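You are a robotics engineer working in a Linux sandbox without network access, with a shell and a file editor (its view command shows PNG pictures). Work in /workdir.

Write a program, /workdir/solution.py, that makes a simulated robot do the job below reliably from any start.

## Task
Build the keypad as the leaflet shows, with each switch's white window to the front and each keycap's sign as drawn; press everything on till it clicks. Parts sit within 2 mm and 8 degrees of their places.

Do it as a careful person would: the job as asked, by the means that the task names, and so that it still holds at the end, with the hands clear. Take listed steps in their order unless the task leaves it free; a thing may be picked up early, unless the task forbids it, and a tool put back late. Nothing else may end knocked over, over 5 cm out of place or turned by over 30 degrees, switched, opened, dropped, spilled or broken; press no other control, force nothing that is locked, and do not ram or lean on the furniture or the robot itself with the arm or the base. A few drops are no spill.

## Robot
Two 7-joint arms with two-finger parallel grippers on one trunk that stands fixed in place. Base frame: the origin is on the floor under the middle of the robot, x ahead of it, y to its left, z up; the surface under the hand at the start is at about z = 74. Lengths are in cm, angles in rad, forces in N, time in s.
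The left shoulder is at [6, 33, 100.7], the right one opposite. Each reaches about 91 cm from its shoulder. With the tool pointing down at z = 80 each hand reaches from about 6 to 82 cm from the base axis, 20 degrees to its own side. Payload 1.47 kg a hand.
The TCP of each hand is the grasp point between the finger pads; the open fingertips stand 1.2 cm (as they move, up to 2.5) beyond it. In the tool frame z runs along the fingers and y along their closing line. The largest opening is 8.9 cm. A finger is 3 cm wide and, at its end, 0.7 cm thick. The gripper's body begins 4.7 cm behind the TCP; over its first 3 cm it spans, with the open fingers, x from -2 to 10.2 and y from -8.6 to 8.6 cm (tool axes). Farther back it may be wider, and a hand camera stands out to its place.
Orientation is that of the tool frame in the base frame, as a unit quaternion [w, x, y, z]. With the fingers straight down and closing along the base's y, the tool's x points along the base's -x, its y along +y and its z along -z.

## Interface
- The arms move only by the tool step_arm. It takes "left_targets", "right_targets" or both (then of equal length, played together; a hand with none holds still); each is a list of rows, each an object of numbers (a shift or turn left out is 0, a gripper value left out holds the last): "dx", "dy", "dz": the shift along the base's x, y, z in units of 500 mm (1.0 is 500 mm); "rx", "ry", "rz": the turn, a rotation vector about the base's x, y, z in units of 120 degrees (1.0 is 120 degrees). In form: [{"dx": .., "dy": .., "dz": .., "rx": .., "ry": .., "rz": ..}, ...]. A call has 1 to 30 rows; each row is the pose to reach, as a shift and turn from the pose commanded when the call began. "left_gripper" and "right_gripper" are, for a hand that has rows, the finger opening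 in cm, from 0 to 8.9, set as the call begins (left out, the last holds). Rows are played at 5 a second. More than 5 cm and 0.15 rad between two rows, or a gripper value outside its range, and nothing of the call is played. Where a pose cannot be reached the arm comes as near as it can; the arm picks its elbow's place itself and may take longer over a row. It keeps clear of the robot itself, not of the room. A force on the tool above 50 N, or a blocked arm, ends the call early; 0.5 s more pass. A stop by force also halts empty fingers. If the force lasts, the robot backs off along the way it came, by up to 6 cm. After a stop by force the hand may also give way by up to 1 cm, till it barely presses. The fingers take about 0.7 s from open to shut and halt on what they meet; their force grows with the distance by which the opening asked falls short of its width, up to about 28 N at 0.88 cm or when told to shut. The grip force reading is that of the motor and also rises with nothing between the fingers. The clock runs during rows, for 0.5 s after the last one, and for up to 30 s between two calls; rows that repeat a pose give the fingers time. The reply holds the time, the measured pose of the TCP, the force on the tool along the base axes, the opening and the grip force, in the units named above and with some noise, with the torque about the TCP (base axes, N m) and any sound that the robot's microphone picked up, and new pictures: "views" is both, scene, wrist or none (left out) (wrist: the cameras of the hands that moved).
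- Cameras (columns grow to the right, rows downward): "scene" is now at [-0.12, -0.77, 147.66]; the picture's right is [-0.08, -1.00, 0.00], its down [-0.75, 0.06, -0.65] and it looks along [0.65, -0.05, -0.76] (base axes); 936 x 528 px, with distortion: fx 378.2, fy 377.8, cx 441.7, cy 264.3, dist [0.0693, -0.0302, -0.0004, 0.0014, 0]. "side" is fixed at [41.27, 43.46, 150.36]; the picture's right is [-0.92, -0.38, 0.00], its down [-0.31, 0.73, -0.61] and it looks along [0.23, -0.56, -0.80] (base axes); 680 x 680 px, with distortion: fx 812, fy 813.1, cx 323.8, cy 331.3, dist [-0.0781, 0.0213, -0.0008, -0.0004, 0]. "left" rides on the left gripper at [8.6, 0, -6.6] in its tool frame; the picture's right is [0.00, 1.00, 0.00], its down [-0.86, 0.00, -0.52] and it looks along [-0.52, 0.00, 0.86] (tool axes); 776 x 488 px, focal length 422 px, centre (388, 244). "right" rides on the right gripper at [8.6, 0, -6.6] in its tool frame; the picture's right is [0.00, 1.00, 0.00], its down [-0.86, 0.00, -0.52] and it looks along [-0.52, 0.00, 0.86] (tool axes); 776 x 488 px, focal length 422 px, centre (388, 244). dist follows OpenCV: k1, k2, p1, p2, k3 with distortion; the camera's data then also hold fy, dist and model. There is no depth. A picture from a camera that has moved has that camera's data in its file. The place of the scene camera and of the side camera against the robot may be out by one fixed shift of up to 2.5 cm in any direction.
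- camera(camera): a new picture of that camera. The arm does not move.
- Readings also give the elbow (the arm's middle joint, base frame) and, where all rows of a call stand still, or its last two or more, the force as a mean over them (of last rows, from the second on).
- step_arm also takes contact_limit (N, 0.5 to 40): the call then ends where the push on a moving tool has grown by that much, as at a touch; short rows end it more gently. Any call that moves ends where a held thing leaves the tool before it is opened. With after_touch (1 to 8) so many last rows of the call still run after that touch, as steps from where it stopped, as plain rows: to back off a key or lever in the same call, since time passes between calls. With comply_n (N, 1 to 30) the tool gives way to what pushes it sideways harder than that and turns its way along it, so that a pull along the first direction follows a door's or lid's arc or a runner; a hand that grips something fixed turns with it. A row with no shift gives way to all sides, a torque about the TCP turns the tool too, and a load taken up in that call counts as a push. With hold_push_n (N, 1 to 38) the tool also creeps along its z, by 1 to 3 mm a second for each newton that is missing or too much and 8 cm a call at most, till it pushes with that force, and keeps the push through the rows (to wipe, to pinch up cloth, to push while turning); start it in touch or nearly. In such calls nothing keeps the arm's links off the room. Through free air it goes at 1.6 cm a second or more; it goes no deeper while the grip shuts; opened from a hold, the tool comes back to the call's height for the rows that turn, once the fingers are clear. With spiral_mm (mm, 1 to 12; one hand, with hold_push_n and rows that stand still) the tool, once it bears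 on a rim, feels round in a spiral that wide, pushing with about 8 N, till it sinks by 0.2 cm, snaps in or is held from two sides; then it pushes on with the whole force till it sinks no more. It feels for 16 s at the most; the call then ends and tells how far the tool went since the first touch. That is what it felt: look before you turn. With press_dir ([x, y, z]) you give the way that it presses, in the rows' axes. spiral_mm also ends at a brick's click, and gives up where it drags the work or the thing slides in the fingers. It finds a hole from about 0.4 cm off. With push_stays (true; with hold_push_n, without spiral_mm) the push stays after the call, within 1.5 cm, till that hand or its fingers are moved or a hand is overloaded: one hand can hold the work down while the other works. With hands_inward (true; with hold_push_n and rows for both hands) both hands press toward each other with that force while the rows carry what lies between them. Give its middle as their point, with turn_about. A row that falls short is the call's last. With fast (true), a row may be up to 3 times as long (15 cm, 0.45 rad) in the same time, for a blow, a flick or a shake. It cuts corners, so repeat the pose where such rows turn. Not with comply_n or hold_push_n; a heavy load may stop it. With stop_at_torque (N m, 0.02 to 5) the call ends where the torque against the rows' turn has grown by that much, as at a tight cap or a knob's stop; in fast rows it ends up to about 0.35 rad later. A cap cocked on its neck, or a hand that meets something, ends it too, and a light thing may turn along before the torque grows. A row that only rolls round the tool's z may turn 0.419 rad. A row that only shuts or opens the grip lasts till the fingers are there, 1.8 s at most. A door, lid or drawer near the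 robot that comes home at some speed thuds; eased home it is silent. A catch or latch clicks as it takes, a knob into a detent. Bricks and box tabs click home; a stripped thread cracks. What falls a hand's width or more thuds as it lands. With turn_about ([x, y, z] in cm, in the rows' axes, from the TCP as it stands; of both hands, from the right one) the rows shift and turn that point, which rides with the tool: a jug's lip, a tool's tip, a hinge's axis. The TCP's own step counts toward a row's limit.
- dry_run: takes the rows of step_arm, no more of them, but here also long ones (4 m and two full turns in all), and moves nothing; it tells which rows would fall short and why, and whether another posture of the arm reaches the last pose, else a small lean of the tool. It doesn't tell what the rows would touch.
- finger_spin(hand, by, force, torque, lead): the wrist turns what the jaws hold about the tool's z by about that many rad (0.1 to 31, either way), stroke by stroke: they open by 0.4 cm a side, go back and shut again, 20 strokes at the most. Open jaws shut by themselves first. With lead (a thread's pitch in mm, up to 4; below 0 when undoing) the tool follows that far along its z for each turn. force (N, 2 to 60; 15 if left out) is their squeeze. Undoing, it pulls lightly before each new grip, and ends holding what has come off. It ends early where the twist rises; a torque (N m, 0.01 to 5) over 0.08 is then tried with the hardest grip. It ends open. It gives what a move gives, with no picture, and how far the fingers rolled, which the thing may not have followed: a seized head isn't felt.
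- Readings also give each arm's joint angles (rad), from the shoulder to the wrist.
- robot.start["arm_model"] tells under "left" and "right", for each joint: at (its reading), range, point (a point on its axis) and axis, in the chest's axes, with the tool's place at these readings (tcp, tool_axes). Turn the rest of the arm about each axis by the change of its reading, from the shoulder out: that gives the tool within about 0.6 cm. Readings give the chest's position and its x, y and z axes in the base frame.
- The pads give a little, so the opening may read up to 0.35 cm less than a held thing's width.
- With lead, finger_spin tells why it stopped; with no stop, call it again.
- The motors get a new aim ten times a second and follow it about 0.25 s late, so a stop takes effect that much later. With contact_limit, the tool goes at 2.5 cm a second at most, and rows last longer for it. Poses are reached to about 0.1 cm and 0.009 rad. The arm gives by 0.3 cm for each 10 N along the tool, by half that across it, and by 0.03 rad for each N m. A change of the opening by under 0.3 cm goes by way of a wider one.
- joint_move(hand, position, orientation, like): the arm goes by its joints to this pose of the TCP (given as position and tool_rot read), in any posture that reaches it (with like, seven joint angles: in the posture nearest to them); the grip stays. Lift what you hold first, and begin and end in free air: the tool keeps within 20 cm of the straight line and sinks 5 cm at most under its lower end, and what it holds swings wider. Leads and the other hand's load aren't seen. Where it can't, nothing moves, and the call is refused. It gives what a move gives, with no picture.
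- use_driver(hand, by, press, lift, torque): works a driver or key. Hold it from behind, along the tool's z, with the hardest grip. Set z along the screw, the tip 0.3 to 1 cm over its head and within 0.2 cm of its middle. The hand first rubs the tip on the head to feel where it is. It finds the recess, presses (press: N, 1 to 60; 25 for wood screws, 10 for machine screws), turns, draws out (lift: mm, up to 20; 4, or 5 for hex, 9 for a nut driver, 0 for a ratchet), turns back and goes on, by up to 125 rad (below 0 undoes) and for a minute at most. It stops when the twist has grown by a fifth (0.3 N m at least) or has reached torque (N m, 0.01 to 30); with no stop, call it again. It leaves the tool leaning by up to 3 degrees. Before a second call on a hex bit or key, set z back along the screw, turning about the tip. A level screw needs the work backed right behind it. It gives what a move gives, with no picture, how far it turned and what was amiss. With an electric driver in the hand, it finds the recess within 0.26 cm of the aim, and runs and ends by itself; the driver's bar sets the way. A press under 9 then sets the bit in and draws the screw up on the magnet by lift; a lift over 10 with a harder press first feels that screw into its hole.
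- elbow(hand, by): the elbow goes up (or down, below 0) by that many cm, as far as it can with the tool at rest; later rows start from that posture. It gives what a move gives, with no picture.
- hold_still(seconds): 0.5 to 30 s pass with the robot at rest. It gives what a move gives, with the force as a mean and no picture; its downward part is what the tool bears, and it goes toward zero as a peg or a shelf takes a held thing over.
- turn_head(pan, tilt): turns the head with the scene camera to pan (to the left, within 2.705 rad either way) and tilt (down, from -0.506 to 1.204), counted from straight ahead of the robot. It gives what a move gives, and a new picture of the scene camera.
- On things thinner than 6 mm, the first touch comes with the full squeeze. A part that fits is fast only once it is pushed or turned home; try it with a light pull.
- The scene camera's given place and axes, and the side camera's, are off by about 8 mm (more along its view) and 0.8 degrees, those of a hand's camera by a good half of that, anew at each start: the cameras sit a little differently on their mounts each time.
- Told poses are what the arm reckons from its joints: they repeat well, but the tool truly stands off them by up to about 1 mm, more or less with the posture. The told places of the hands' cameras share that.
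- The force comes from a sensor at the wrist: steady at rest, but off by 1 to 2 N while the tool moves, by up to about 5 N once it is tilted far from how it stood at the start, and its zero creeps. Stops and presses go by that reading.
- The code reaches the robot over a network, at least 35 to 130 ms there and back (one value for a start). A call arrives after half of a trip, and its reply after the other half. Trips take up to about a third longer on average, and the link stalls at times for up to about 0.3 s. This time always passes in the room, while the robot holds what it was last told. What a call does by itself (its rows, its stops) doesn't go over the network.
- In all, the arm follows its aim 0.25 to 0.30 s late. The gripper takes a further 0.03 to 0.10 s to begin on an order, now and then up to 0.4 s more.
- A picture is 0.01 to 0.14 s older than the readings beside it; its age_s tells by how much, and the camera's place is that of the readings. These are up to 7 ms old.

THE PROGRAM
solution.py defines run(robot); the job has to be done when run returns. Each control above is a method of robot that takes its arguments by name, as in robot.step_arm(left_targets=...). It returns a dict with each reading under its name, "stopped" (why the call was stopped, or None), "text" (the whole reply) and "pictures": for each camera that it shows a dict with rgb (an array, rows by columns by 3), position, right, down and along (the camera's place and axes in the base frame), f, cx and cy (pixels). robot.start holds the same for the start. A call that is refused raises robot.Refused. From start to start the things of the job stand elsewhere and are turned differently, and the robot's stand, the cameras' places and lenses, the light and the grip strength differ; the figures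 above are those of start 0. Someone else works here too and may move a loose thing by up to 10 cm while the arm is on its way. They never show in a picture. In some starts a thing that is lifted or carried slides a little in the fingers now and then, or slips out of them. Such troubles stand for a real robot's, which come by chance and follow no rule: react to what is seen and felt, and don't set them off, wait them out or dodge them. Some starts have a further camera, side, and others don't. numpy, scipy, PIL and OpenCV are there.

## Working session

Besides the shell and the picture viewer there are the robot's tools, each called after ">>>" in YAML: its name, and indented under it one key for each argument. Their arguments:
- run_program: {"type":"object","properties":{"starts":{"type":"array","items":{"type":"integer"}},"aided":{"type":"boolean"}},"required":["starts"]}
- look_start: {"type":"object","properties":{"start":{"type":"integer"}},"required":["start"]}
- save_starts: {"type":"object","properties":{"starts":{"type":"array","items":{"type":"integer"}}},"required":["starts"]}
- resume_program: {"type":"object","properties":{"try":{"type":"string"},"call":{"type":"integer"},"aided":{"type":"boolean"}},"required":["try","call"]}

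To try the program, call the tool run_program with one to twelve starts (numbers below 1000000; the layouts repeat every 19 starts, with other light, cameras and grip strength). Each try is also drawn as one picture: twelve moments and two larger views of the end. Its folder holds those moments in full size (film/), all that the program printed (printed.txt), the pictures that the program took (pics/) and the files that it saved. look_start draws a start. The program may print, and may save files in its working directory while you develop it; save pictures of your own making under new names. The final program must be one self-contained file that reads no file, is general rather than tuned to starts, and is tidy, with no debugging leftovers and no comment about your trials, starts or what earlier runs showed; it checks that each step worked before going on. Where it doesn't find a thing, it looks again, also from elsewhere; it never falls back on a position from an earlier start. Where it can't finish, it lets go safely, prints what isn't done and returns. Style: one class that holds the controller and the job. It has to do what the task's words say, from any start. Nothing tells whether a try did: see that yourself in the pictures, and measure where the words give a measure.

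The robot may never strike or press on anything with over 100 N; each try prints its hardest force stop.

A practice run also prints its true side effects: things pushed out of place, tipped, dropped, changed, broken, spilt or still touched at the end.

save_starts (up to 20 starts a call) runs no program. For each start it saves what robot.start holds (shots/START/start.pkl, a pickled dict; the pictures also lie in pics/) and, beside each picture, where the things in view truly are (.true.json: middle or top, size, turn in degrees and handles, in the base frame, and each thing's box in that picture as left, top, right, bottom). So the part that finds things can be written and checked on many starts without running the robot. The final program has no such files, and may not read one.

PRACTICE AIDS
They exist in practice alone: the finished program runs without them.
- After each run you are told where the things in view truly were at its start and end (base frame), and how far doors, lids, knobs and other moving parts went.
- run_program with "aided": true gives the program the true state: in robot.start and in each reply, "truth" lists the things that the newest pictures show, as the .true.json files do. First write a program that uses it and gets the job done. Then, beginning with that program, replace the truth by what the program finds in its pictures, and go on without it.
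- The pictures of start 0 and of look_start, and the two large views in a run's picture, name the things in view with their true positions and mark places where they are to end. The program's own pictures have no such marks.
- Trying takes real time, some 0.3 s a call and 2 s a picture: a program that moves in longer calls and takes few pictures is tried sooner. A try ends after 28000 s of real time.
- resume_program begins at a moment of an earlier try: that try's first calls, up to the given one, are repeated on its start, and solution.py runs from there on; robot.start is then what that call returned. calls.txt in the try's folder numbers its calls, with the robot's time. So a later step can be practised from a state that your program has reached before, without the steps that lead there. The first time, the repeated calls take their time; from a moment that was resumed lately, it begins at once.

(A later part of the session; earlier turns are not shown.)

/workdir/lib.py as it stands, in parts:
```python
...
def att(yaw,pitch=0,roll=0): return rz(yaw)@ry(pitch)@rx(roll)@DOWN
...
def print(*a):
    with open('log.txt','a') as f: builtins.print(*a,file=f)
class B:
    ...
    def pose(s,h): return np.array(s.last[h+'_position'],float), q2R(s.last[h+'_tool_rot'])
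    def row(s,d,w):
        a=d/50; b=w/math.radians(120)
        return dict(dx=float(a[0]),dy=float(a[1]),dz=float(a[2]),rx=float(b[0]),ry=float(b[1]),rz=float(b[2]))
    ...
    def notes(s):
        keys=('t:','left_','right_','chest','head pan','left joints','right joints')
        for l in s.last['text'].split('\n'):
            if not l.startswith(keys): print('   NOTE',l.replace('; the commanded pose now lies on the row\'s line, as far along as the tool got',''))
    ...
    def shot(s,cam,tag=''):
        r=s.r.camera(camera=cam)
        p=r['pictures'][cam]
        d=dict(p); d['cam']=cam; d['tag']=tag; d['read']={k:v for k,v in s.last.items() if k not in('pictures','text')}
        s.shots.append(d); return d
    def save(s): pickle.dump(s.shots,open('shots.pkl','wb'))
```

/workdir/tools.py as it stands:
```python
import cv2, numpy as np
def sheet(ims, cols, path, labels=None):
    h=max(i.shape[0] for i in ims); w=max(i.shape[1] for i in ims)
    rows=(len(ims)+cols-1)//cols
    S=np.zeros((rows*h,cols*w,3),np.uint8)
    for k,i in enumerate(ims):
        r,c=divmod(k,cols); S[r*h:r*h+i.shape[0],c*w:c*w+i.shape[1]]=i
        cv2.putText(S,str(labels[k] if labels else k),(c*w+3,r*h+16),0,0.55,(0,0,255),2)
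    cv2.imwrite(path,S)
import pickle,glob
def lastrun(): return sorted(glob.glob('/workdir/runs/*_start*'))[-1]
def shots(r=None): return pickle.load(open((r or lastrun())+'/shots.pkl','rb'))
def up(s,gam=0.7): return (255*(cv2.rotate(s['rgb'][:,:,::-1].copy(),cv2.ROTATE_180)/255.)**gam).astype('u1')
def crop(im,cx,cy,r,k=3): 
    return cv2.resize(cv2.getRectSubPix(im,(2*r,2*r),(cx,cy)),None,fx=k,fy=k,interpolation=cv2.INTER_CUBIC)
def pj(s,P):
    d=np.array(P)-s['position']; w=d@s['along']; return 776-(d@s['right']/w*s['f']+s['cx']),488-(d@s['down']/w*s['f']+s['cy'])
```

>>> run_program:
  starts: [17]

```text
start 17: the program ran to its end; ended at 608 s after 355 calls; force stops 0; side effects: none; picture: runs/006_start17/film.png
truly, at the start (base frame, cm): key switch middle [61.7, 18.5, 75.8], turned -90.0 degrees; key switch middle [61.7, 15.3, 75.8], turned 0.0 degrees; key switch middle [61.7, 12.1, 75.8], turned -90.0 degrees; key switch middle [61.7, 8.9, 75.8], turned -90.0 degrees; key switch middle [55.7, 18.5, 75.8], turned -180.0 degrees; key switch middle [55.7, 15.3, 75.8], turned -90.0 degrees; key switch middle [55.7, 12.1, 75.8], turned 0.0 degrees; key switch middle [55.7, 8.9, 75.8], turned -90.0 degrees; blue screen middle [66.9, 11.8, 75.3], turned -81.0 degrees; blue keycap middle [57.7, -23.2, 75.2], turned -86.0 degrees; green keycap middle [52.7, -23.2, 75.2], turned -98.0 degrees; purple keycap middle [62.7, -19.0, 75.2], turned -10.0 degrees; red keycap middle [52.7, -14.8, 75.2], turned -80.0 degrees; white keycap middle [56.7, -13.4, 75.2], turned -160.0 degrees; yellow keycap middle [62.7, -14.8, 75.2], turned -174.0 degrees; orange keycap middle [52.7, -19.0, 75.2], turned -83.0 degrees
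truly, at the end (base frame, cm): key switch middle [58.5, 1.4, 76.5], turned -88.0 degrees; key switch middle [58.6, -0.7, 76.5], turned -87.0 degrees; key switch middle [58.7, -2.8, 76.5], turned -87.0 degrees; key switch middle [58.8, -4.9, 76.5], turned -87.0 degrees; key switch middle [54.5, 1.2, 76.5], turned -82.0 degrees; key switch middle [54.6, -0.9, 76.5], turned -87.0 degrees; key switch middle [54.7, -3.0, 76.5], turned -86.0 degrees; key switch middle [55.1, -4.6, 77.0], turned -88.0 degrees; blue screen middle [64.3, -1.3, 76.5], turned -90.0 degrees; blue keycap middle [61.0, 2.2, 76.9], turned -91.0 degrees; green keycap middle [60.9, 0.1, 76.9], turned -87.0 degrees; purple keycap middle [62.0, -2.7, 77.3], turned 66.0 degrees; red keycap middle [61.0, -4.8, 76.9], turned -87.0 degrees; white keycap middle [56.7, -13.4, 75.2], turned -160.0 degrees; yellow keycap middle [62.7, -14.8, 75.2], turned -174.0 degrees; orange keycap middle [52.7, -19.0, 75.2], turned -83.0 degrees
```

```bash
cd /workdir; cat $(ls -d runs/*|tail -1)/log.txt | grep -v "NOTE stopped in row" | sed -e 's/ t [0-9.]* / /; s/ M \[[^]]*\]//; s/ g [0-9.]*//; s/, /,/g' | cut -c1-250
```

```text
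sw0 grip p [61.72,18.5,78.37] F [-0.2,0.1,0.1] w 1.4 
OFFSET (0.12,0,0,0)
sw0 hover p [60.05,1.73,80.76] F [-0.2,0.0,-0.1] w 1.4 
  touch p [59.95,1.78,79.17] F [-0.5,0.1,1.0] w 1.4 stop
  step p [59.99,1.77,79.14] F [-3.6,0.8,4.3] w 1.4 
   NOTE heard: snap
  step p [59.92,1.79,79.07] F [-6.3,2.3,6.0] w 1.4 
  more p [59.92,1.79,79.06] F [-6.9,2.7,9.7] w 1.4 
  open p [59.91,1.79,79.05] F [0.0,0.0,0.3] w 2.29 
sw1 grip p [61.7,15.28,78.41] F [0.4,1.6,0.2] w 1.4 
OFFSET (0.22,0,0,0)
sw1 hover p [60.13,-0.29,80.65] F [0.2,0.2,-0.1] w 1.4 
  touch p [60.14,-0.28,79.59] F [0.3,0.2,0.6] w 1.4 stop
  step p [60.17,-0.29,79.58] F [-0.7,0.3,3.1] w 1.4 
  step p [60.25,-0.32,79.57] F [-0.8,0.6,4.5] w 1.4 
  step p [60.29,-0.36,79.56] F [-0.3,0.8,5.6] w 1.4 
  step p [60.31,-0.37,79.55] F [-1.1,0.4,8.0] w 1.4 
  step p [60.34,-0.39,79.55] F [-0.7,0.4,9.0] w 1.4 
  step p [60.42,-0.44,79.53] F [-2.0,1.3,12.1] w 1.4 
  step p [60.43,-0.43,79.53] F [-1.4,0.4,13.1] w 1.4 
  step p [60.44,-0.44,79.53] F [-2.9,1.4,16.1] w 1.4 
  step p [60.45,-0.44,79.52] F [-3.7,1.8,17.8] w 1.4 
  step p [60.46,-0.45,79.52] F [-4.5,2.3,19.3] w 1.4 
   NOTE the left tool went since the first touch: [-0.59,0.13,-0.43]
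   NOTE heard: snap
  spiral p [59.87,-0.32,79.1] F [0.0,0.0,1.2] w 1.4 stop
  open p [59.87,-0.32,79.1] F [0.0,0.1,0.0] w 2.31 
sw2 grip p [61.72,12.11,78.48] F [0.1,0.0,0.2] w 1.4 
OFFSET (0,0.15,0,0)
sw2 hover p [59.92,-2.29,80.7] F [0.1,0.1,0.0] w 1.4 
  touch p [59.93,-2.36,79.41] F [0.0,-0.5,0.3] w 1.4 stop
  step p [59.92,-2.36,79.41] F [0.3,-2.1,1.9] w 1.4 
  step p [59.93,-2.35,79.38] F [-1.0,-2.0,4.7] w 1.4 
  step p [59.93,-2.35,79.36] F [-1.9,-1.5,6.4] w 1.4 
  step p [59.92,-2.37,79.36] F [-2.8,-1.2,8.2] w 1.4 
  step p [59.93,-2.37,79.35] F [-4.3,-0.4,11.2] w 1.4 
  step p [59.94,-2.37,79.34] F [-5.0,0.0,12.6] w 1.4 
  step p [59.94,-2.38,79.32] F [-5.7,0.3,14.2] w 1.4 
   NOTE heard: snap
  step p [59.96,-2.44,79.18] F [-6.4,0.6,15.6] w 1.4 
  more p [59.96,-2.41,79.15] F [-8.7,2.5,19.4] w 1.4 
  open p [59.95,-2.42,79.16] F [0.1,0.1,-0.1] w 2.29 
sw3 grip p [61.7,8.88,78.35] F [0.0,-0.2,-0.1] w 1.4 
OFFSET (0,-0.27,0,0)
sw3 hover p [59.91,-4.78,80.79] F [0.1,0.2,-0.1] w 1.4 
  touch p [59.97,-4.79,79.52] F [0.0,0.0,0.7] w 1.4 stop
  step p [59.93,-4.81,79.5] F [0.3,0.2,2.8] w 1.4 
  step p [59.98,-4.84,79.52] F [-0.3,0.3,4.2] w 1.4 
  step p [59.98,-4.84,79.51] F [0.2,0.0,5.1] w 1.4 
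  step p [60.03,-4.87,79.47] F [-0.6,0.8,8.0] w 1.4 
  step p [60.06,-4.91,79.47] F [-1.2,0.8,9.4] w 1.4 
  step p [60.08,-4.92,79.47] F [-2.2,0.6,12.1] w 1.4 
  step p [60.07,-4.93,79.45] F [-1.5,0.8,13.0] w 1.4 
  step p [60.08,-4.97,79.45] F [-2.7,1.3,15.8] w 1.4 
  step p [60.08,-5.01,79.45] F [-3.1,0.9,17.0] w 1.4 
  step p [60.09,-5.03,79.44] F [-4.3,1.9,19.9] w 1.4 
   NOTE the left tool went since the first touch: [-0.28,0.39,-0.43]
   NOTE heard: snap
  spiral p [59.82,-4.64,79.0] F [0.7,0.0,-0.2] w 1.4 stop
  open p [59.89,-4.63,79.01] F [-0.2,0.1,0.2] w 2.31 
sw4 grip p [55.73,18.54,78.41] F [0.1,-0.1,0.1] w 1.4 
OFFSET (0,0,6,0)
sw4 hover p [55.93,1.8,80.8] F [0.1,-0.1,0.1] w 1.4 
  touch p [55.95,1.76,79.37] F [0.6,-0.2,-0.1] w 1.4 stop
  step p [55.95,1.74,79.39] F [-0.2,0.0,2.1] w 1.4 
  step p [55.94,1.78,79.2] F [-0.6,0.5,2.9] w 1.4 
   NOTE heard: snap
  step p [55.92,1.77,79.09] F [-1.1,0.7,2.5] w 1.4 
  more p [55.93,1.77,79.09] F [-3.5,2.1,8.4] w 1.4 
  open p [55.93,1.77,79.09] F [0.3,0.2,0.1] w 2.29 
sw5 grip p [55.74,15.26,78.34] F [-0.2,0.2,0.1] w 1.4 
OFFSET (0,0,0,5)
sw5 hover p [56.19,-0.27,80.78] F [0.1,0.4,0.0] w 1.4 
  touch p [56.19,-0.36,79.38] F [-0.4,-0.2,0.5] w 1.4 stop
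  step p [56.17,-0.35,79.35] F [-0.2,-2.0,1.2] w 1.4 
  step p [56.14,-0.38,79.19] F [-1.5,-2.1,1.9] w 1.4 
  step p [56.12,-0.38,79.11] F [-2.6,-1.8,3.7] w 1.4 
  step p [56.13,-0.39,79.07] F [-3.4,-1.2,5.6] w 1.4 
   NOTE heard: snap
  step p [56.14,-0.4,79.03] F [-5.0,-0.4,8.1] w 1.4 
  more p [56.14,-0.41,79.02] F [-7.9,1.3,13.1] w 1.4 
  open p [56.12,-0.42,79.02] F [0.3,0.1,0.3] w 2.29 
sw6 grip p [55.73,12.11,78.34] F [0.1,0.2,-0.1] w 1.4 
OFFSET (0.15,0.15,4,0)
sw6 hover p [56.07,-2.28,80.73] F [0.2,0.3,0.0] w 1.4 
  touch p [56.08,-2.32,79.51] F [0.3,0.4,0.4] w 1.4 stop
  step p [56.08,-2.32,79.51] F [-0.2,0.6,2.2] w 1.4 
  step p [56.09,-2.34,79.49] F [-1.6,1.4,5.6] w 1.4 
  step p [56.09,-2.33,79.49] F [-0.2,0.1,6.3] w 1.4 
  step p [56.09,-2.34,79.48] F [-1.5,1.1,9.3] w 1.4 
  step p [56.1,-2.35,79.48] F [-2.5,1.5,11.0] w 1.4 
  step p [56.11,-2.35,79.47] F [-4.1,2.6,14.2] w 1.4 
  step p [56.12,-2.36,79.47] F [-4.9,3.2,15.7] w 1.4 
  step p [56.13,-2.38,79.49] F [-6.2,4.0,19.2] w 1.4 
  step p [56.17,-2.39,79.49] F [-6.4,4.0,20.9] w 1.4 
   NOTE the left tool went since the first touch: [-0.99,-0.27,-0.12]
  spiral p [55.17,-2.65,79.38] F [-8.3,-6.6,8.6] w 1.4 
  open p [55.16,-2.66,79.38] F [0.1,0.4,0.0] w 2.31 
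sw7 grip p [55.74,8.87,78.33] F [0.1,0.6,-0.2] w 1.4 
OFFSET (-0.35,0,0,0)
sw7 hover p [55.58,-4.49,80.75] F [0.0,0.4,-0.1] w 1.4 
  touch p [55.51,-4.53,79.61] F [-0.1,0.4,1.5] w 1.4 stop
  step p [55.53,-4.55,79.56] F [-0.7,0.6,2.9] w 1.4 
  step p [55.55,-4.57,79.53] F [-1.3,0.9,4.9] w 1.4 
  step p [55.56,-4.57,79.52] F [-1.8,0.8,6.4] w 1.4 
  step p [55.56,-4.58,79.51] F [-2.5,1.1,8.1] w 1.4 
   NOTE heard: snap
  step p [55.58,-4.55,79.51] F [-3.9,2.6,11.4] w 1.4 
  more p [55.59,-4.55,79.5] F [-7.0,5.4,16.8] w 1.4 
  open p [55.59,-4.54,79.55] F [0.0,0.7,-0.3] w 2.29 
scr grip p [66.04,11.62,77.66] F [0.0,0.3,0.8] w 4.0 
scr hover p [64.17,-1.32,80.79] F [0.2,0.5,-0.1] w 4.0 
  touch p [64.18,-1.33,79.81] F [0.1,0.3,0.5] w 4.0 stop
  step p [64.19,-1.34,79.8] F [0.1,0.3,2.1] w 4.0 
  step p [64.21,-1.35,79.8] F [-1.1,1.1,5.1] w 4.0 
  step p [64.21,-1.36,79.8] F [-0.4,1.1,5.7] w 4.0 
  step p [64.22,-1.38,79.79] F [-1.6,1.9,8.3] w 4.0 
  step p [64.25,-1.4,79.79] F [-1.8,1.4,9.4] w 4.0 
  step p [64.28,-1.41,79.79] F [-3.0,2.1,12.0] w 4.0 
  step p [64.33,-1.45,79.77] F [-3.8,2.5,13.4] w 4.0 
  step p [64.37,-1.48,79.76] F [-3.6,3.0,15.6] w 4.0 
  step p [64.4,-1.49,79.75] F [-3.8,2.1,16.6] w 4.0 
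  step p [64.43,-1.52,79.75] F [-3.5,2.4,18.6] w 4.0 
   NOTE the left tool went since the first touch: [0.6,0.29,-0.67]
  spiral p [65.04,-1.24,79.1] F [-0.2,0.7,1.2] w 4.0 stop
  open p [65.14,-1.24,79.02] F [0.1,0.3,-0.2] w 4.99 
cap0 grip p [57.68,-23.22,77.45] F [0.0,-0.7,-0.3] w 1.77 
OFFSET (0,0,0)
cap0 hover p [59.92,1.8,81.3] F [-0.3,-0.7,-0.3] w 1.77 
  touch p [59.92,1.81,80.13] F [-0.2,-0.7,0.7] w 1.77 stop
  step p [59.95,1.84,80.1] F [-0.3,-0.9,2.7] w 1.77 
  step p [60.01,1.88,80.12] F [-0.6,-1.0,4.1] w 1.77 
  step p [59.99,1.87,80.11] F [-0.1,-0.6,5.3] w 1.77 
  step p [60.0,1.88,80.1] F [-0.3,-0.8,7.8] w 1.77 
  step p [60.03,1.91,80.1] F [-0.6,-1.0,9.4] w 1.77 
  step p [60.09,1.97,80.08] F [-1.0,-1.7,12.2] w 1.77 
  step p [60.1,1.97,80.08] F [-0.2,-0.9,13.2] w 1.77 
  step p [60.13,1.97,80.06] F [-0.9,-1.6,15.7] w 1.77 
  step p [60.18,1.98,80.03] F [-0.7,-1.9,17.1] w 1.77 
  step p [60.22,1.97,79.99] F [0.3,-1.8,18.0] w 1.77 
   NOTE the right tool went since the first touch: [1.16,0.18,-0.87]
  spiral p [61.38,2.14,79.11] F [0.2,-2.5,20.8] w 1.77 
  open p [61.4,2.1,79.14] F [1.9,-1.7,-0.1] w 2.65 
cap1 grip p [52.7,-23.24,77.44] F [0.1,-0.5,-0.5] w 1.77 
OFFSET (0.1,0,0)
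cap1 hover p [60.0,-0.36,81.32] F [-0.2,-0.6,-0.5] w 1.77 
  touch p [60.02,-0.33,80.13] F [0.0,-0.8,0.6] w 1.77 stop
  step p [60.0,-0.32,80.11] F [0.3,-0.5,2.5] w 1.77 
  step p [60.06,-0.27,80.11] F [0.0,-0.8,4.0] w 1.77 
  step p [60.05,-0.28,80.11] F [0.2,-0.4,5.2] w 1.77 
  step p [60.13,-0.25,79.94] F [1.4,-0.1,5.8] w 1.77 
  step p [60.16,-0.25,79.93] F [0.3,-0.8,7.8] w 1.77 
  step p [60.16,-0.24,79.93] F [1.0,-1.2,9.5] w 1.77 
  step p [60.16,-0.23,79.92] F [0.1,-2.1,12.7] w 1.77 
  step p [60.16,-0.23,79.92] F [-0.5,-3.0,14.3] w 1.77 
  step p [60.17,-0.22,79.92] F [-1.1,-3.5,16.0] w 1.77 
  step p [60.17,-0.22,79.91] F [-2.3,-4.9,19.1] w 1.77 
   NOTE the right tool went since the first touch: [0.55,-0.06,-0.28]
  spiral p [60.73,-0.28,79.63] F [0.9,-0.8,15.3] w 1.77 
  open p [60.76,-0.32,79.7] F [2.0,-1.6,-0.6] w 2.6 
cap2 grip p [62.73,-19.05,77.52] F [0.3,-0.9,0.6] w 1.77 
OFFSET (0,0.15,0)
cap2 hover p [59.86,-2.25,81.24] F [0.2,-0.5,-0.2] w 1.77 
  touch p [59.88,-2.17,80.23] F [0.0,-0.6,0.6] w 1.77 stop
  step p [59.91,-2.24,80.18] F [-0.1,-0.4,3.1] w 1.77 
  step p [59.93,-2.22,80.18] F [0.1,-0.6,4.5] w 1.77 
  step p [59.92,-2.19,80.17] F [-0.2,-0.8,5.7] w 1.77 
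  step p [59.99,-2.17,80.17] F [-0.4,-1.2,8.7] w 1.77 
  step p [60.05,-2.28,79.97] F [0.9,-1.1,7.0] w 1.77 
  step p [60.05,-2.28,79.96] F [-0.4,-2.4,10.2] w 1.77 
  step p [60.05,-2.28,79.96] F [-0.9,-3.0,11.9] w 1.77 
  step p [60.05,-2.28,79.96] F [-1.8,-3.6,13.5] w 1.77 
  step p [60.06,-2.27,79.95] F [-2.9,-4.8,16.8] w 1.77 
  step p [60.06,-2.27,79.95] F [-3.6,-5.5,18.4] w 1.77 
   NOTE the right tool went since the first touch: [1.11,-0.13,-0.72]
  spiral p [61.16,-2.4,79.21] F [1.3,0.7,17.3] w 1.77 
  open p [61.2,-2.45,79.21] F [1.8,-1.8,-0.3] w 2.55 
cap3 grip p [52.72,-14.8,77.47] F [-0.2,-0.7,-0.6] w 1.79 
OFFSET (0,0,6)
cap3 hover p [59.86,-4.52,81.29] F [-0.1,-1.1,-0.1] w 1.79 
  touch p [59.93,-4.42,80.1] F [-0.1,-0.9,0.7] w 1.79 stop
  step p [59.95,-4.51,80.1] F [-0.4,-0.9,2.8] w 1.79 
  step p [59.92,-4.5,80.09] F [-0.8,-1.2,4.3] w 1.79 
  step p [59.94,-4.42,80.06] F [-0.1,-1.2,5.8] w 1.79 
  step p [60.02,-4.44,79.99] F [-0.5,-1.2,7.1] w 1.79 
  step p [60.02,-4.44,79.98] F [-0.8,-1.6,8.6] w 1.79 
  step p [60.02,-4.43,79.98] F [-2.1,-2.7,12.1] w 1.79 
  step p [60.03,-4.43,79.97] F [-2.7,-3.2,13.6] w 1.79 
  step p [60.03,-4.42,79.97] F [-4.1,-4.5,16.9] w 1.79 
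  step p [60.04,-4.42,79.96] F [-4.9,-5.3,18.7] w 1.79 
  step p [60.05,-4.41,79.96] F [-5.6,-5.9,20.4] w 1.79 
   NOTE the right tool went since the first touch: [0.84,-0.91,-0.33]
  spiral p [60.9,-5.31,79.6] F [3.5,-0.3,1.5] w 1.79 
  open p [60.94,-5.34,79.62] F [1.6,-1.8,0.3] w 2.65 
knob grip p [49.25,-6.23,77.56] F [-0.1,-1.2,-0.3] w 2.16 
knob hover p [59.94,-7.79,81.58] F [-0.2,-1.0,-0.4] w 2.16 
  touch p [59.97,-7.81,80.55] F [-0.1,-1.1,0.2] w 2.16 stop
  step p [59.98,-7.81,80.54] F [-0.2,-1.4,2.0] w 2.16 
  step p [59.96,-7.8,80.53] F [0.4,-1.7,5.1] w 2.16 
  step p [59.99,-7.78,80.52] F [-1.3,-2.3,6.9] w 2.16 
  step p [60.03,-7.76,80.46] F [0.3,-2.3,8.2] w 2.13 
  step p [60.08,-7.74,80.42] F [0.0,-2.4,8.8] w 2.13 
  step p [60.12,-7.76,80.33] F [1.2,-2.2,10.2] w 2.13 
  step p [60.19,-7.76,80.27] F [1.5,-2.3,10.6] w 2.13 
  step p [60.22,-7.75,80.18] F [3.0,-2.2,11.6] w 2.13 
  step p [60.28,-7.75,80.06] F [4.5,-1.8,12.2] w 2.13 
  step p [60.33,-7.73,79.98] F [4.8,-2.1,12.5] w 2.13 
   NOTE the right tool went since the first touch: [0.25,-0.3,-0.77]
  spiral p [60.57,-8.06,79.19] F [0.3,-1.5,1.2] w 2.16 stop
  open p [60.59,-8.06,79.14] F [-0.4,-1.6,0.9] w 3.2 
knob grip p [72.46,-27.09,77.56] F [-0.1,-0.7,-0.2] w 2.21 
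knob hover p [56.03,-7.78,81.57] F [-0.2,-1.0,-0.6] w 2.21 
  touch p [56.11,-7.79,80.51] F [-0.2,-0.8,-0.2] w 2.21 stop
  step p [56.11,-7.78,80.5] F [-0.3,-1.1,2.0] w 2.21 
  step p [56.12,-7.76,80.49] F [-1.1,-2.1,5.4] w 2.21 
  step p [56.14,-7.74,80.48] F [-1.4,-2.4,7.1] w 2.21 
  step p [56.16,-7.71,80.43] F [0.5,-1.3,9.4] w 2.21 
  step p [56.22,-7.7,80.36] F [0.6,-1.2,9.5] w 2.21 
  step p [56.3,-7.67,80.23] F [2.0,-0.8,8.9] w 2.16 
  step p [56.36,-7.67,80.17] F [1.9,-1.4,9.8] w 2.16 
  step p [56.4,-7.65,80.07] F [3.2,-0.9,10.4] w 2.16 
  step p [56.45,-7.63,79.86] F [4.3,0.0,9.5] w 2.16 
  step p [56.5,-7.65,79.69] F [5.8,0.3,8.8] w 2.16 
   NOTE the right tool went since the first touch: [0.15,0.09,-0.39]
  spiral p [56.65,-7.56,79.3] F [-0.7,-2.2,1.1] w 2.16 stop
  open p [56.65,-7.52,79.35] F [-0.5,-1.1,0.9] w 3.2 
```

```bash
cd /workdir
stat -c '%y %n' runs/006_start17/solution.py runs/006_start17/log.txt runs/006_start17/film.png runs/006_start17/pics/000_left.png; python3 -c "
from tools import *
S=shots(); T={}
for s in S: T.setdefault(s['tag'],s)
ims=[crop(up(T[t]),388,150,110,1.7) for t in('scr_pre','scr_hov','scr_after','cap0_pre','cap0_hov','cap1_after','knob_pre','knob_hov','knob_after')]+[crop(up(S[-1]),388,200,187,1)]
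sheet(ims,5,'v/a.png')
"
```

```text
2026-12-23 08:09:41.237749068 +0000 runs/006_start17/solution.py
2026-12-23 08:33:22.275339284 +0000 runs/006_start17/log.txt
1970-01-01 00:00:00.000000000 +0000 runs/006_start17/film.png
1970-01-01 00:00:00.000000000 +0000 runs/006_start17/pics/000_left.png
```

View /workdir/v/a.png

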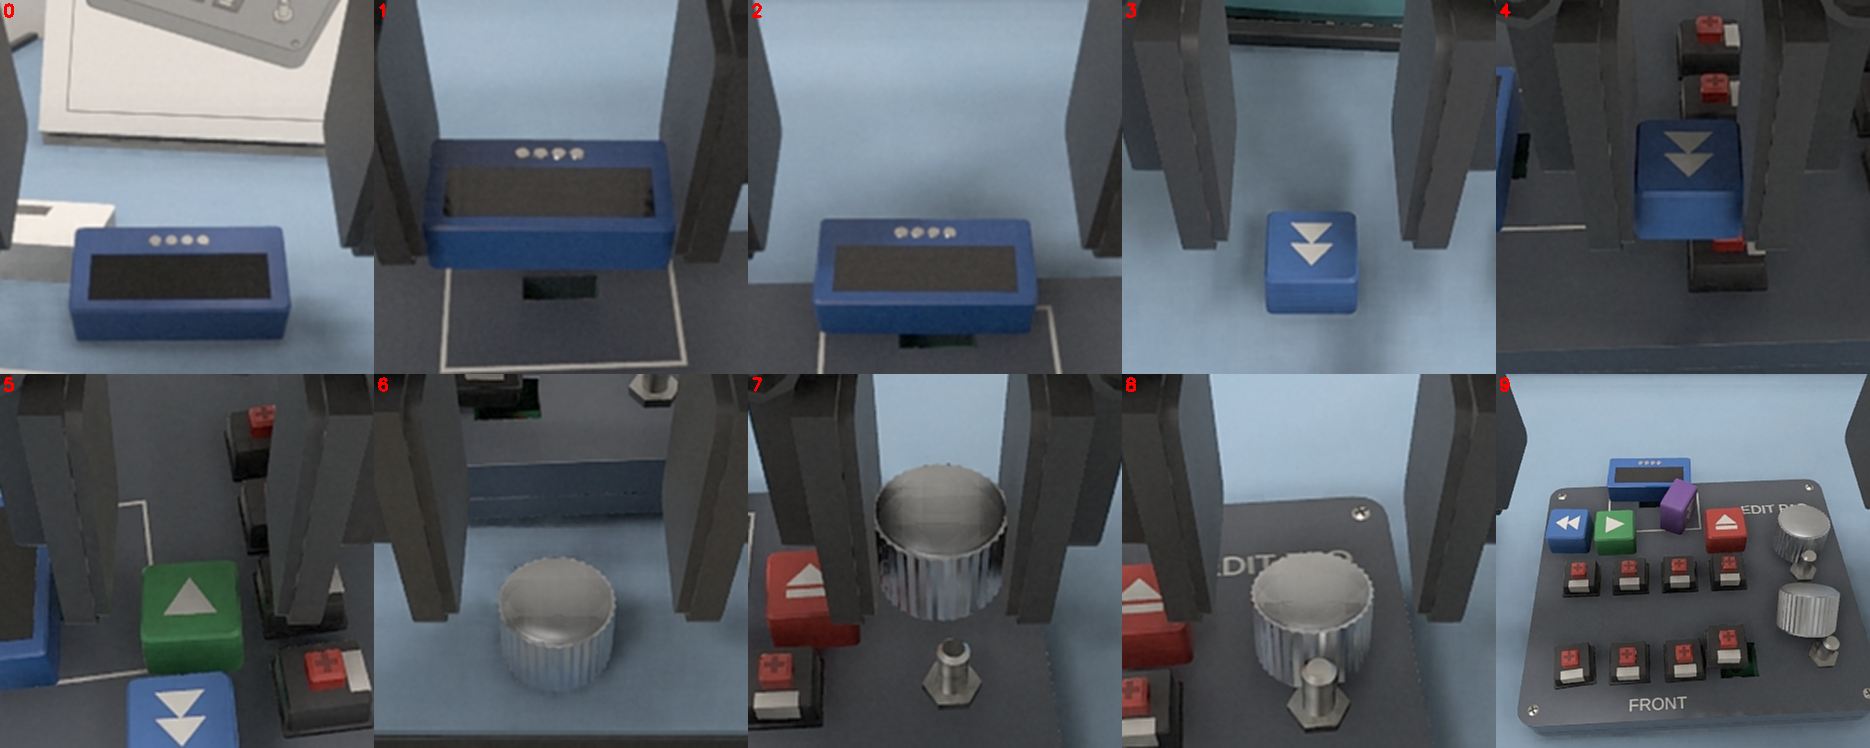

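```bash
cd /workdir
cat > solution.py <<'E'
import sys,os,time
sys.path.insert(0,'/workdir')
from lib import *
from lib import print
def both(b,T):
    rows={}
    n=max(int(max(np.linalg.norm(T[h][0]-b.pose(h)[0])/4.5,np.linalg.norm(Rot.from_matrix(T[h][1]@b.pose(h)[1].T).as_rotvec())/0.13))+1 for h in T)
    for h,(p,R) in T.items():
        p0,R0=b.pose(h); w=Rot.from_matrix(R@R0.T).as_rotvec()
        rows[h+'_targets']=[b.row((p-p0)*min(i,n)/n,w*min(i,n)/n) for i in range(1,n+2)]
    b.last=b.r.step_arm(**rows); b.notes()
def run(robot):
    b=B(robot); print(time.time())
    for x,y,p in((48,13,15),(53,25,15)):
        R=att(0,p); off=R@np.array([8.6,0,-6.6])
        both(b,{'left':(np.array([x,y,110])-off,R),'right':(np.array([x,-y,110])-off,R)}); print(time.time(),b.last['t'],b.last['left_joint angles'],b.last['right_joint angles'])
        b.shot('left','survey'); b.shot('right','survey'); print(time.time())
    b.save()
E
```

```text
(no output)
```

>>> run_program:
  starts: [0,3,10,11,12,13]

```text
start 0: the program ran to its end; ended at 4 s after 6 calls; force stops 0; side effects: none; picture: runs/007_start0/film.png
truly, at the start (base frame, cm): key switch middle [66.7, 13.5, 75.8], turned -90.0 degrees; key switch middle [66.7, 10.3, 75.8], turned 0.0 degrees; key switch middle [66.7, 7.1, 75.8], turned -90.0 degrees; key switch middle [66.7, 3.9, 75.8], turned -90.0 degrees; key switch middle [60.7, 13.5, 75.8], turned -180.0 degrees; key switch middle [60.7, 10.3, 75.8], turned -90.0 degrees; key switch middle [60.7, 7.1, 75.8], turned 0.0 degrees; key switch middle [60.7, 3.9, 75.8], turned -90.0 degrees; blue screen middle [57.3, 19.5, 75.7], turned -52.0 degrees; blue keycap middle [62.7, -28.2, 75.2], turned -86.0 degrees; green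 keycap middle [57.7, -28.2, 75.2], turned -98.0 degrees; purple keycap middle [67.7, -24.0, 75.2], turned -10.0 degrees; red keycap middle [59.3, -18.8, 75.2], turned -12.0 degrees; white keycap middle [62.7, -19.8, 75.2], turned -95.0 degrees; yellow keycap middle [67.2, -17.9, 75.2], turned 4.0 degrees; orange keycap middle [57.7, -24.0, 75.2], turned -83.0 degrees
truly, at the end (base frame, cm): key switch middle [66.7, 13.5, 75.8], turned -90.0 degrees; key switch middle [66.7, 10.3, 75.8], turned 0.0 degrees; key switch middle [66.7, 7.1, 75.8], turned -90.0 degrees; key switch middle [66.7, 3.9, 75.8], turned -90.0 degrees; key switch middle [60.7, 13.5, 75.8], turned -180.0 degrees; key switch middle [60.7, 10.3, 75.8], turned -90.0 degrees; key switch middle [60.7, 7.1, 75.8], turned 0.0 degrees; key switch middle [60.7, 3.9, 75.8], turned -90.0 degrees; blue screen middle [57.3, 19.5, 75.7], turned -52.0 degrees; blue keycap middle [62.7, -28.2, 75.2], turned -86.0 degrees; green keycap middle [57.7, -28.2, 75.2], turned -98.0 degrees; purple keycap middle [67.7, -24.0, 75.2], turned -10.0 degrees; red keycap middle [59.3, -18.8, 75.2], turned -12.0 degrees; white keycap middle [62.7, -19.8, 75.2], turned -95.0 degrees; yellow keycap middle [67.2, -17.9, 75.2], turned 4.0 degrees; orange keycap middle [57.7, -24.0, 75.2], turned -83.0 degrees

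start 3: the program ran to its end; ended at 4 s after 6 calls; force stops 0; side effects: none; picture: runs/007_start3/film.png
truly, at the start (base frame, cm): key switch middle [61.7, 13.5, 75.8], turned -90.0 degrees; key switch middle [61.7, 10.3, 75.8], turned 0.0 degrees; key switch middle [61.7, 7.1, 75.8], turned -90.0 degrees; key switch middle [61.7, 3.9, 75.8], turned -90.0 degrees; key switch middle [55.7, 13.5, 75.8], turned -180.0 degrees; key switch middle [55.7, 10.3, 75.8], turned -90.0 degrees; key switch middle [55.7, 7.1, 75.8], turned 0.0 degrees; key switch middle [55.7, 3.9, 75.8], turned -90.0 degrees; blue screen middle [43.0, -12.9, 75.0], turned -101.0 degrees; blue keycap middle [57.7, -28.2, 75.2], turned -86.0 degrees; green keycap middle [52.7, -28.2, 75.2], turned -98.0 degrees; purple keycap middle [62.7, -24.0, 75.2], turned -10.0 degrees; red keycap middle [51.6, -17.9, 75.2], turned -25.0 degrees; white keycap middle [57.7, -19.8, 75.2], turned -95.0 degrees; yellow keycap middle [62.7, -19.8, 75.2], turned -174.0 degrees; orange keycap middle [52.7, -24.0, 75.2], turned -83.0 degrees
truly, at the end (base frame, cm): key switch middle [61.7, 13.5, 75.8], turned -90.0 degrees; key switch middle [61.7, 10.3, 75.8], turned 0.0 degrees; key switch middle [61.7, 7.1, 75.8], turned -90.0 degrees; key switch middle [61.7, 3.9, 75.8], turned -90.0 degrees; key switch middle [55.7, 13.5, 75.8], turned -180.0 degrees; key switch middle [55.7, 10.3, 75.8], turned -90.0 degrees; key switch middle [55.7, 7.1, 75.8], turned 0.0 degrees; key switch middle [55.7, 3.9, 75.8], turned -90.0 degrees; blue screen middle [43.0, -12.9, 75.0], turned -101.0 degrees; blue keycap middle [57.7, -28.2, 75.2], turned -86.0 degrees; green keycap middle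 [52.7, -28.2, 75.2], turned -98.0 degrees; purple keycap middle [62.7, -24.0, 75.2], turned -10.0 degrees; red keycap middle [51.6, -17.9, 75.2], turned -25.0 degrees; white keycap middle [57.7, -19.8, 75.2], turned -95.0 degrees; yellow keycap middle [62.7, -19.8, 75.2], turned -174.0 degrees; orange keycap middle [52.7, -24.0, 75.2], turned -83.0 degrees

start 10: the program ran to its end; ended at 4 s after 6 calls; force stops 0; side effects: none; picture: runs/007_start10/film.png
truly, at the start (base frame, cm): key switch middle [66.7, 18.5, 75.8], turned -90.0 degrees; key switch middle [66.7, 15.3, 75.8], turned 0.0 degrees; key switch middle [66.7, 12.1, 75.8], turned -90.0 degrees; key switch middle [66.7, 8.9, 75.8], turned -90.0 degrees; key switch middle [60.7, 18.5, 75.8], turned -180.0 degrees; key switch middle [60.7, 15.3, 75.8], turned -90.0 degrees; key switch middle [60.7, 12.1, 75.8], turned 0.0 degrees; key switch middle [60.7, 8.9, 75.8], turned -90.0 degrees; blue screen middle [67.9, 26.3, 75.0], turned -61.0 degrees; blue keycap middle [62.7, -23.2, 75.2], turned -86.0 degrees; green keycap middle [58.9, -22.3, 75.2], turned -96.0 degrees; purple keycap middle [67.7, -19.0, 75.2], turned -10.0 degrees; red keycap middle [59.4, -14.2, 75.2], turned 139.0 degrees; white keycap middle [63.7, -13.1, 75.2], turned 29.0 degrees; yellow keycap middle [67.7, -14.8, 75.2], turned -174.0 degrees; orange keycap middle [57.7, -19.0, 75.2], turned -83.0 degrees
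truly, at the end (base frame, cm): key switch middle [66.7, 18.5, 75.8], turned -90.0 degrees; key switch middle [66.7, 15.3, 75.8], turned 0.0 degrees; key switch middle [66.7, 12.1, 75.8], turned -90.0 degrees; key switch middle [66.7, 8.9, 75.8], turned -90.0 degrees; key switch middle [60.7, 18.5, 75.8], turned -180.0 degrees; key switch middle [60.7, 15.3, 75.8], turned -90.0 degrees; key switch middle [60.7, 12.1, 75.8], turned 0.0 degrees; key switch middle [60.7, 8.9, 75.8], turned -90.0 degrees; blue screen middle [67.9, 26.3, 75.0], turned -61.0 degrees; blue keycap middle [62.7, -23.2, 75.2], turned -86.0 degrees; green keycap middle [58.9, -22.3, 75.2], turned -96.0 degrees; purple keycap middle [67.7, -19.0, 75.2], turned -10.0 degrees; red keycap middle [59.4, -14.2, 75.2], turned 139.0 degrees; white keycap middle [63.7, -13.1, 75.2], turned 29.0 degrees; yellow keycap middle [67.7, -14.8, 75.2], turned -174.0 degrees; orange keycap middle [57.7, -19.0, 75.2], turned -83.0 degrees

start 11: the program ran to its end; ended at 4 s after 6 calls; force stops 0; side effects: none; picture: runs/007_start11/film.png
truly, at the start (base frame, cm): key switch middle [71.7, 13.5, 75.8], turned -90.0 degrees; key switch middle [71.7, 10.3, 75.8], turned 0.0 degrees; key switch middle [71.7, 7.1, 75.8], turned -90.0 degrees; key switch middle [71.7, 3.9, 75.8], turned -90.0 degrees; key switch middle [65.7, 13.5, 75.8], turned -180.0 degrees; key switch middle [65.7, 10.3, 75.8], turned -90.0 degrees; key switch middle [65.7, 7.1, 75.8], turned 0.0 degrees; key switch middle [65.7, 3.9, 75.8], turned -90.0 degrees; blue screen middle [74.8, 19.4, 75.6], turned -34.0 degrees; blue keycap middle [67.7, -28.2, 75.2], turned -86.0 degrees; green keycap middle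 [63.3, -29.7, 75.2], turned 62.0 degrees; purple keycap middle [72.7, -24.0, 75.2], turned -10.0 degrees; red keycap middle [62.7, -19.8, 75.2], turned -80.0 degrees; white keycap middle [67.7, -19.8, 75.2], turned -95.0 degrees; yellow keycap middle [72.7, -19.8, 75.2], turned -174.0 degrees; orange keycap middle [63.6, -24.3, 75.2], turned -23.0 degrees
truly, at the end (base frame, cm): key switch middle [71.7, 13.5, 75.8], turned -90.0 degrees; key switch middle [71.7, 10.3, 75.8], turned 0.0 degrees; key switch middle [71.7, 7.1, 75.8], turned -90.0 degrees; key switch middle [71.7, 3.9, 75.8], turned -90.0 degrees; key switch middle [65.7, 13.5, 75.8], turned -180.0 degrees; key switch middle [65.7, 10.3, 75.8], turned -90.0 degrees; key switch middle [65.7, 7.1, 75.8], turned 0.0 degrees; key switch middle [65.7, 3.9, 75.8], turned -90.0 degrees; blue screen middle [74.8, 19.4, 75.6], turned -34.0 degrees; blue keycap middle [67.7, -28.2, 75.2], turned -86.0 degrees; green keycap middle [63.3, -29.7, 75.2], turned 62.0 degrees; purple keycap middle [72.7, -24.0, 75.2], turned -10.0 degrees; red keycap middle [62.7, -19.8, 75.2], turned -80.0 degrees; white keycap middle [67.7, -19.8, 75.2], turned -95.0 degrees; yellow keycap middle [72.7, -19.8, 75.2], turned -174.0 degrees; orange keycap middle [63.6, -24.3, 75.2], turned -23.0 degrees

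start 12: the program ran to its end; ended at 5 s after 6 calls; force stops 0; side effects: none; picture: runs/007_start12/film.png
truly, at the start (base frame, cm): key switch middle [71.7, 23.5, 75.8], turned -90.0 degrees; key switch middle [71.7, 20.3, 75.8], turned 0.0 degrees; key switch middle [71.7, 17.1, 75.8], turned -90.0 degrees; key switch middle [71.7, 13.9, 75.8], turned -90.0 degrees; key switch middle [65.7, 23.5, 75.8], turned -180.0 degrees; key switch middle [65.7, 20.3, 75.8], turned -90.0 degrees; key switch middle [65.7, 17.1, 75.8], turned 0.0 degrees; key switch middle [65.7, 13.9, 75.8], turned -90.0 degrees; blue screen middle [63.9, 28.4, 75.4], turned 143.0 degrees; blue keycap middle [67.7, -18.2, 75.2], turned -86.0 degrees; green keycap middle [62.7, -18.2, 75.2], turned -98.0 degrees; purple keycap middle [72.7, -14.0, 75.2], turned -10.0 degrees; red keycap middle [62.7, -9.8, 75.2], turned -80.0 degrees; white keycap middle [67.7, -9.8, 75.2], turned -95.0 degrees; yellow keycap middle [72.7, -9.8, 75.2], turned -174.0 degrees; orange keycap middle [62.7, -14.0, 75.2], turned -83.0 degrees
truly, at the end (base frame, cm): key switch middle [71.7, 23.5, 75.8], turned -90.0 degrees; key switch middle [71.7, 20.3, 75.8], turned 0.0 degrees; key switch middle [71.7, 17.1, 75.8], turned -90.0 degrees; key switch middle [71.7, 13.9, 75.8], turned -90.0 degrees; key switch middle [65.7, 23.5, 75.8], turned -180.0 degrees; key switch middle [65.7, 20.3, 75.8], turned -90.0 degrees; key switch middle [65.7, 17.1, 75.8], turned 0.0 degrees; key switch middle [65.7, 13.9, 75.8], turned -90.0 degrees; blue screen middle [63.9, 28.4, 75.4], turned 143.0 degrees; blue keycap middle [67.7, -18.2, 75.2], turned -86.0 degrees; green keycap middle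 [62.7, -18.2, 75.2], turned -98.0 degrees; purple keycap middle [72.7, -14.0, 75.2], turned -10.0 degrees; red keycap middle [62.7, -9.8, 75.2], turned -80.0 degrees; white keycap middle [67.7, -9.8, 75.2], turned -95.0 degrees; yellow keycap middle [72.7, -9.8, 75.2], turned -174.0 degrees; orange keycap middle [62.7, -14.0, 75.2], turned -83.0 degrees

start 13: the program ran to its end; ended at 4 s after 6 calls; force stops 0; side effects: none; picture: runs/007_start13/film.png
truly, at the start (base frame, cm): key switch middle [61.7, 18.5, 75.8], turned -90.0 degrees; key switch middle [61.7, 15.3, 75.8], turned 0.0 degrees; key switch middle [61.7, 12.1, 75.8], turned -90.0 degrees; key switch middle [61.7, 8.9, 75.8], turned -90.0 degrees; key switch middle [55.7, 18.5, 75.8], turned -180.0 degrees; key switch middle [55.7, 15.3, 75.8], turned -90.0 degrees; key switch middle [55.7, 12.1, 75.8], turned 0.0 degrees; key switch middle [55.7, 8.9, 75.8], turned -90.0 degrees; blue screen middle [73.6, 4.4, 75.3], turned 19.0 degrees; blue keycap middle [57.7, -23.2, 75.2], turned -86.0 degrees; green keycap middle [52.7, -23.2, 75.2], turned -98.0 degrees; purple keycap middle [61.2, -19.1, 75.2], turned 170.0 degrees; red keycap middle [53.7, -13.0, 75.2], turned -176.0 degrees; white keycap middle [57.7, -14.8, 75.2], turned -95.0 degrees; yellow keycap middle [62.7, -14.8, 75.2], turned -174.0 degrees; orange keycap middle [52.7, -19.0, 75.2], turned -83.0 degrees
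truly, at the end (base frame, cm): key switch middle [61.7, 18.5, 75.8], turned -90.0 degrees; key switch middle [61.7, 15.3, 75.8], turned 0.0 degrees; key switch middle [61.7, 12.1, 75.8], turned -90.0 degrees; key switch middle [61.7, 8.9, 75.8], turned -90.0 degrees; key switch middle [55.7, 18.5, 75.8], turned -180.0 degrees; key switch middle [55.7, 15.3, 75.8], turned -90.0 degrees; key switch middle [55.7, 12.1, 75.8], turned 0.0 degrees; key switch middle [55.7, 8.9, 75.8], turned -90.0 degrees; blue screen middle [73.6, 4.4, 75.3], turned 19.0 degrees; blue keycap middle [57.7, -23.2, 75.2], turned -86.0 degrees; green keycap middle [52.7, -23.2, 75.2], turned -98.0 degrees; purple keycap middle [61.2, -19.1, 75.2], turned 170.0 degrees; red keycap middle [53.7, -13.0, 75.2], turned -176.0 degrees; white keycap middle [57.7, -14.8, 75.2], turned -95.0 degrees; yellow keycap middle [62.7, -14.8, 75.2], turned -174.0 degrees; orange keycap middle [52.7, -19.0, 75.2], turned -83.0 degrees
```

```bash
cd /workdir; for d in $(ls -d runs/*|tail -6); do echo $d; cat $d/log.txt | cut -c1-170; done
```

```text
runs/007_start0
1798015173.0480006
1798015176.4150019 2.1 [0.576, 0.405, -0.3, 1.361, 0.188, 1.642, -2.868] [1.009, 0.564, -0.958, 1.339, 0.478, 1.728, -3.06]
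1798015179.8892648
1798015182.4402604 3.8 [0.267, 0.483, -0.195, 1.234, 0.112, 1.691, -3.06] [0.269, 0.487, -0.201, 1.225, 0.117, 1.698, -3.063]
1798015185.6446717
runs/007_start10
1798015213.9041688
1798015217.0966372 2.0 [0.819, 0.463, -0.642, 1.351, 0.321, 1.674, -2.958] [0.799, 0.45, -0.613, 1.36, 0.307, 1.665, -2.951]
1798015220.036446
1798015222.708798 3.7 [0.264, 0.483, -0.192, 1.23, 0.117, 1.695, -3.061] [0.279, 0.492, -0.216, 1.222, 0.124, 1.705, -3.061]
1798015225.2117062
runs/007_start11
1798015168.5483778
1798015171.9494312 1.8 [0.583, 0.405, -0.307, 1.361, 0.188, 1.642, -2.869] [2.683, -0.749, -1.852, 1.335, -0.536, 1.752, -2.381]
1798015174.5591648
1798015177.897338 3.5 [0.257, 0.492, -0.182, 1.218, 0.106, 1.705, -3.06] [2.566, -0.796, -1.901, 1.201, -0.609, 1.831, -2.616]
1798015180.8437634
runs/007_start12
1798015222.729423
1798015227.455258 3.0 [2.728, -0.66, -1.99, 1.346, -0.429, 1.709, -2.443] [-1.974, -0.792, 1.78, 1.318, 0.75, 1.862, 3.063]
1798015229.8685696
1798015232.0419254 4.7 [2.62, -0.716, -2.053, 1.204, -0.501, 1.789, -2.676] [-2.302, -0.841, 1.836, 1.178, 0.735, 1.901, 2.857]
1798015234.3421924
runs/007_start13
1798015173.3088539
1798015176.1332726 1.7 [0.569, 0.408, -0.293, 1.358, 0.19, 1.646, -2.869] [-0.461, 0.75, 1.29, 1.333, -0.531, 1.754, -2.379]
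1798015179.935919
1798015182.1643932 3.3 [0.269, 0.487, -0.202, 1.227, 0.119, 1.698, -3.065] [-0.578, 0.803, 1.251, 1.199, -0.621, 1.834, -2.609]
1798015185.3685381
runs/007_start3
1798015172.7326827
1798015175.4197707 2.0 [0.766, 0.445, -0.565, 1.353, 0.288, 1.667, -2.936] [2.723, -0.675, -1.967, 1.339, -0.445, 1.719, -2.431]
1798015178.8316007
1798015181.101087 3.5 [0.262, 0.483, -0.188, 1.232, 0.108, 1.693, -3.058] [2.609, -0.719, -2.044, 1.21, -0.504, 1.789, -2.681]
1798015183.9722161
```

```bash
cd /workdir
python3 -c "
from tools import *
ims=[];lab=[]
for st,k in((0,0),(0,3),(3,1),(10,2),(11,0),(11,3),(12,2),(12,1),(13,0)):
    S=shots(f'runs/007_start{st}'); ims.append(cv2.resize(up(S[k],1),None,fx=.85,fy=.85,interpolation=cv2.INTER_AREA)); lab.append((st,k))
sheet(ims,3,'v/a.png',lab)
"
```

```text
(no output)
```

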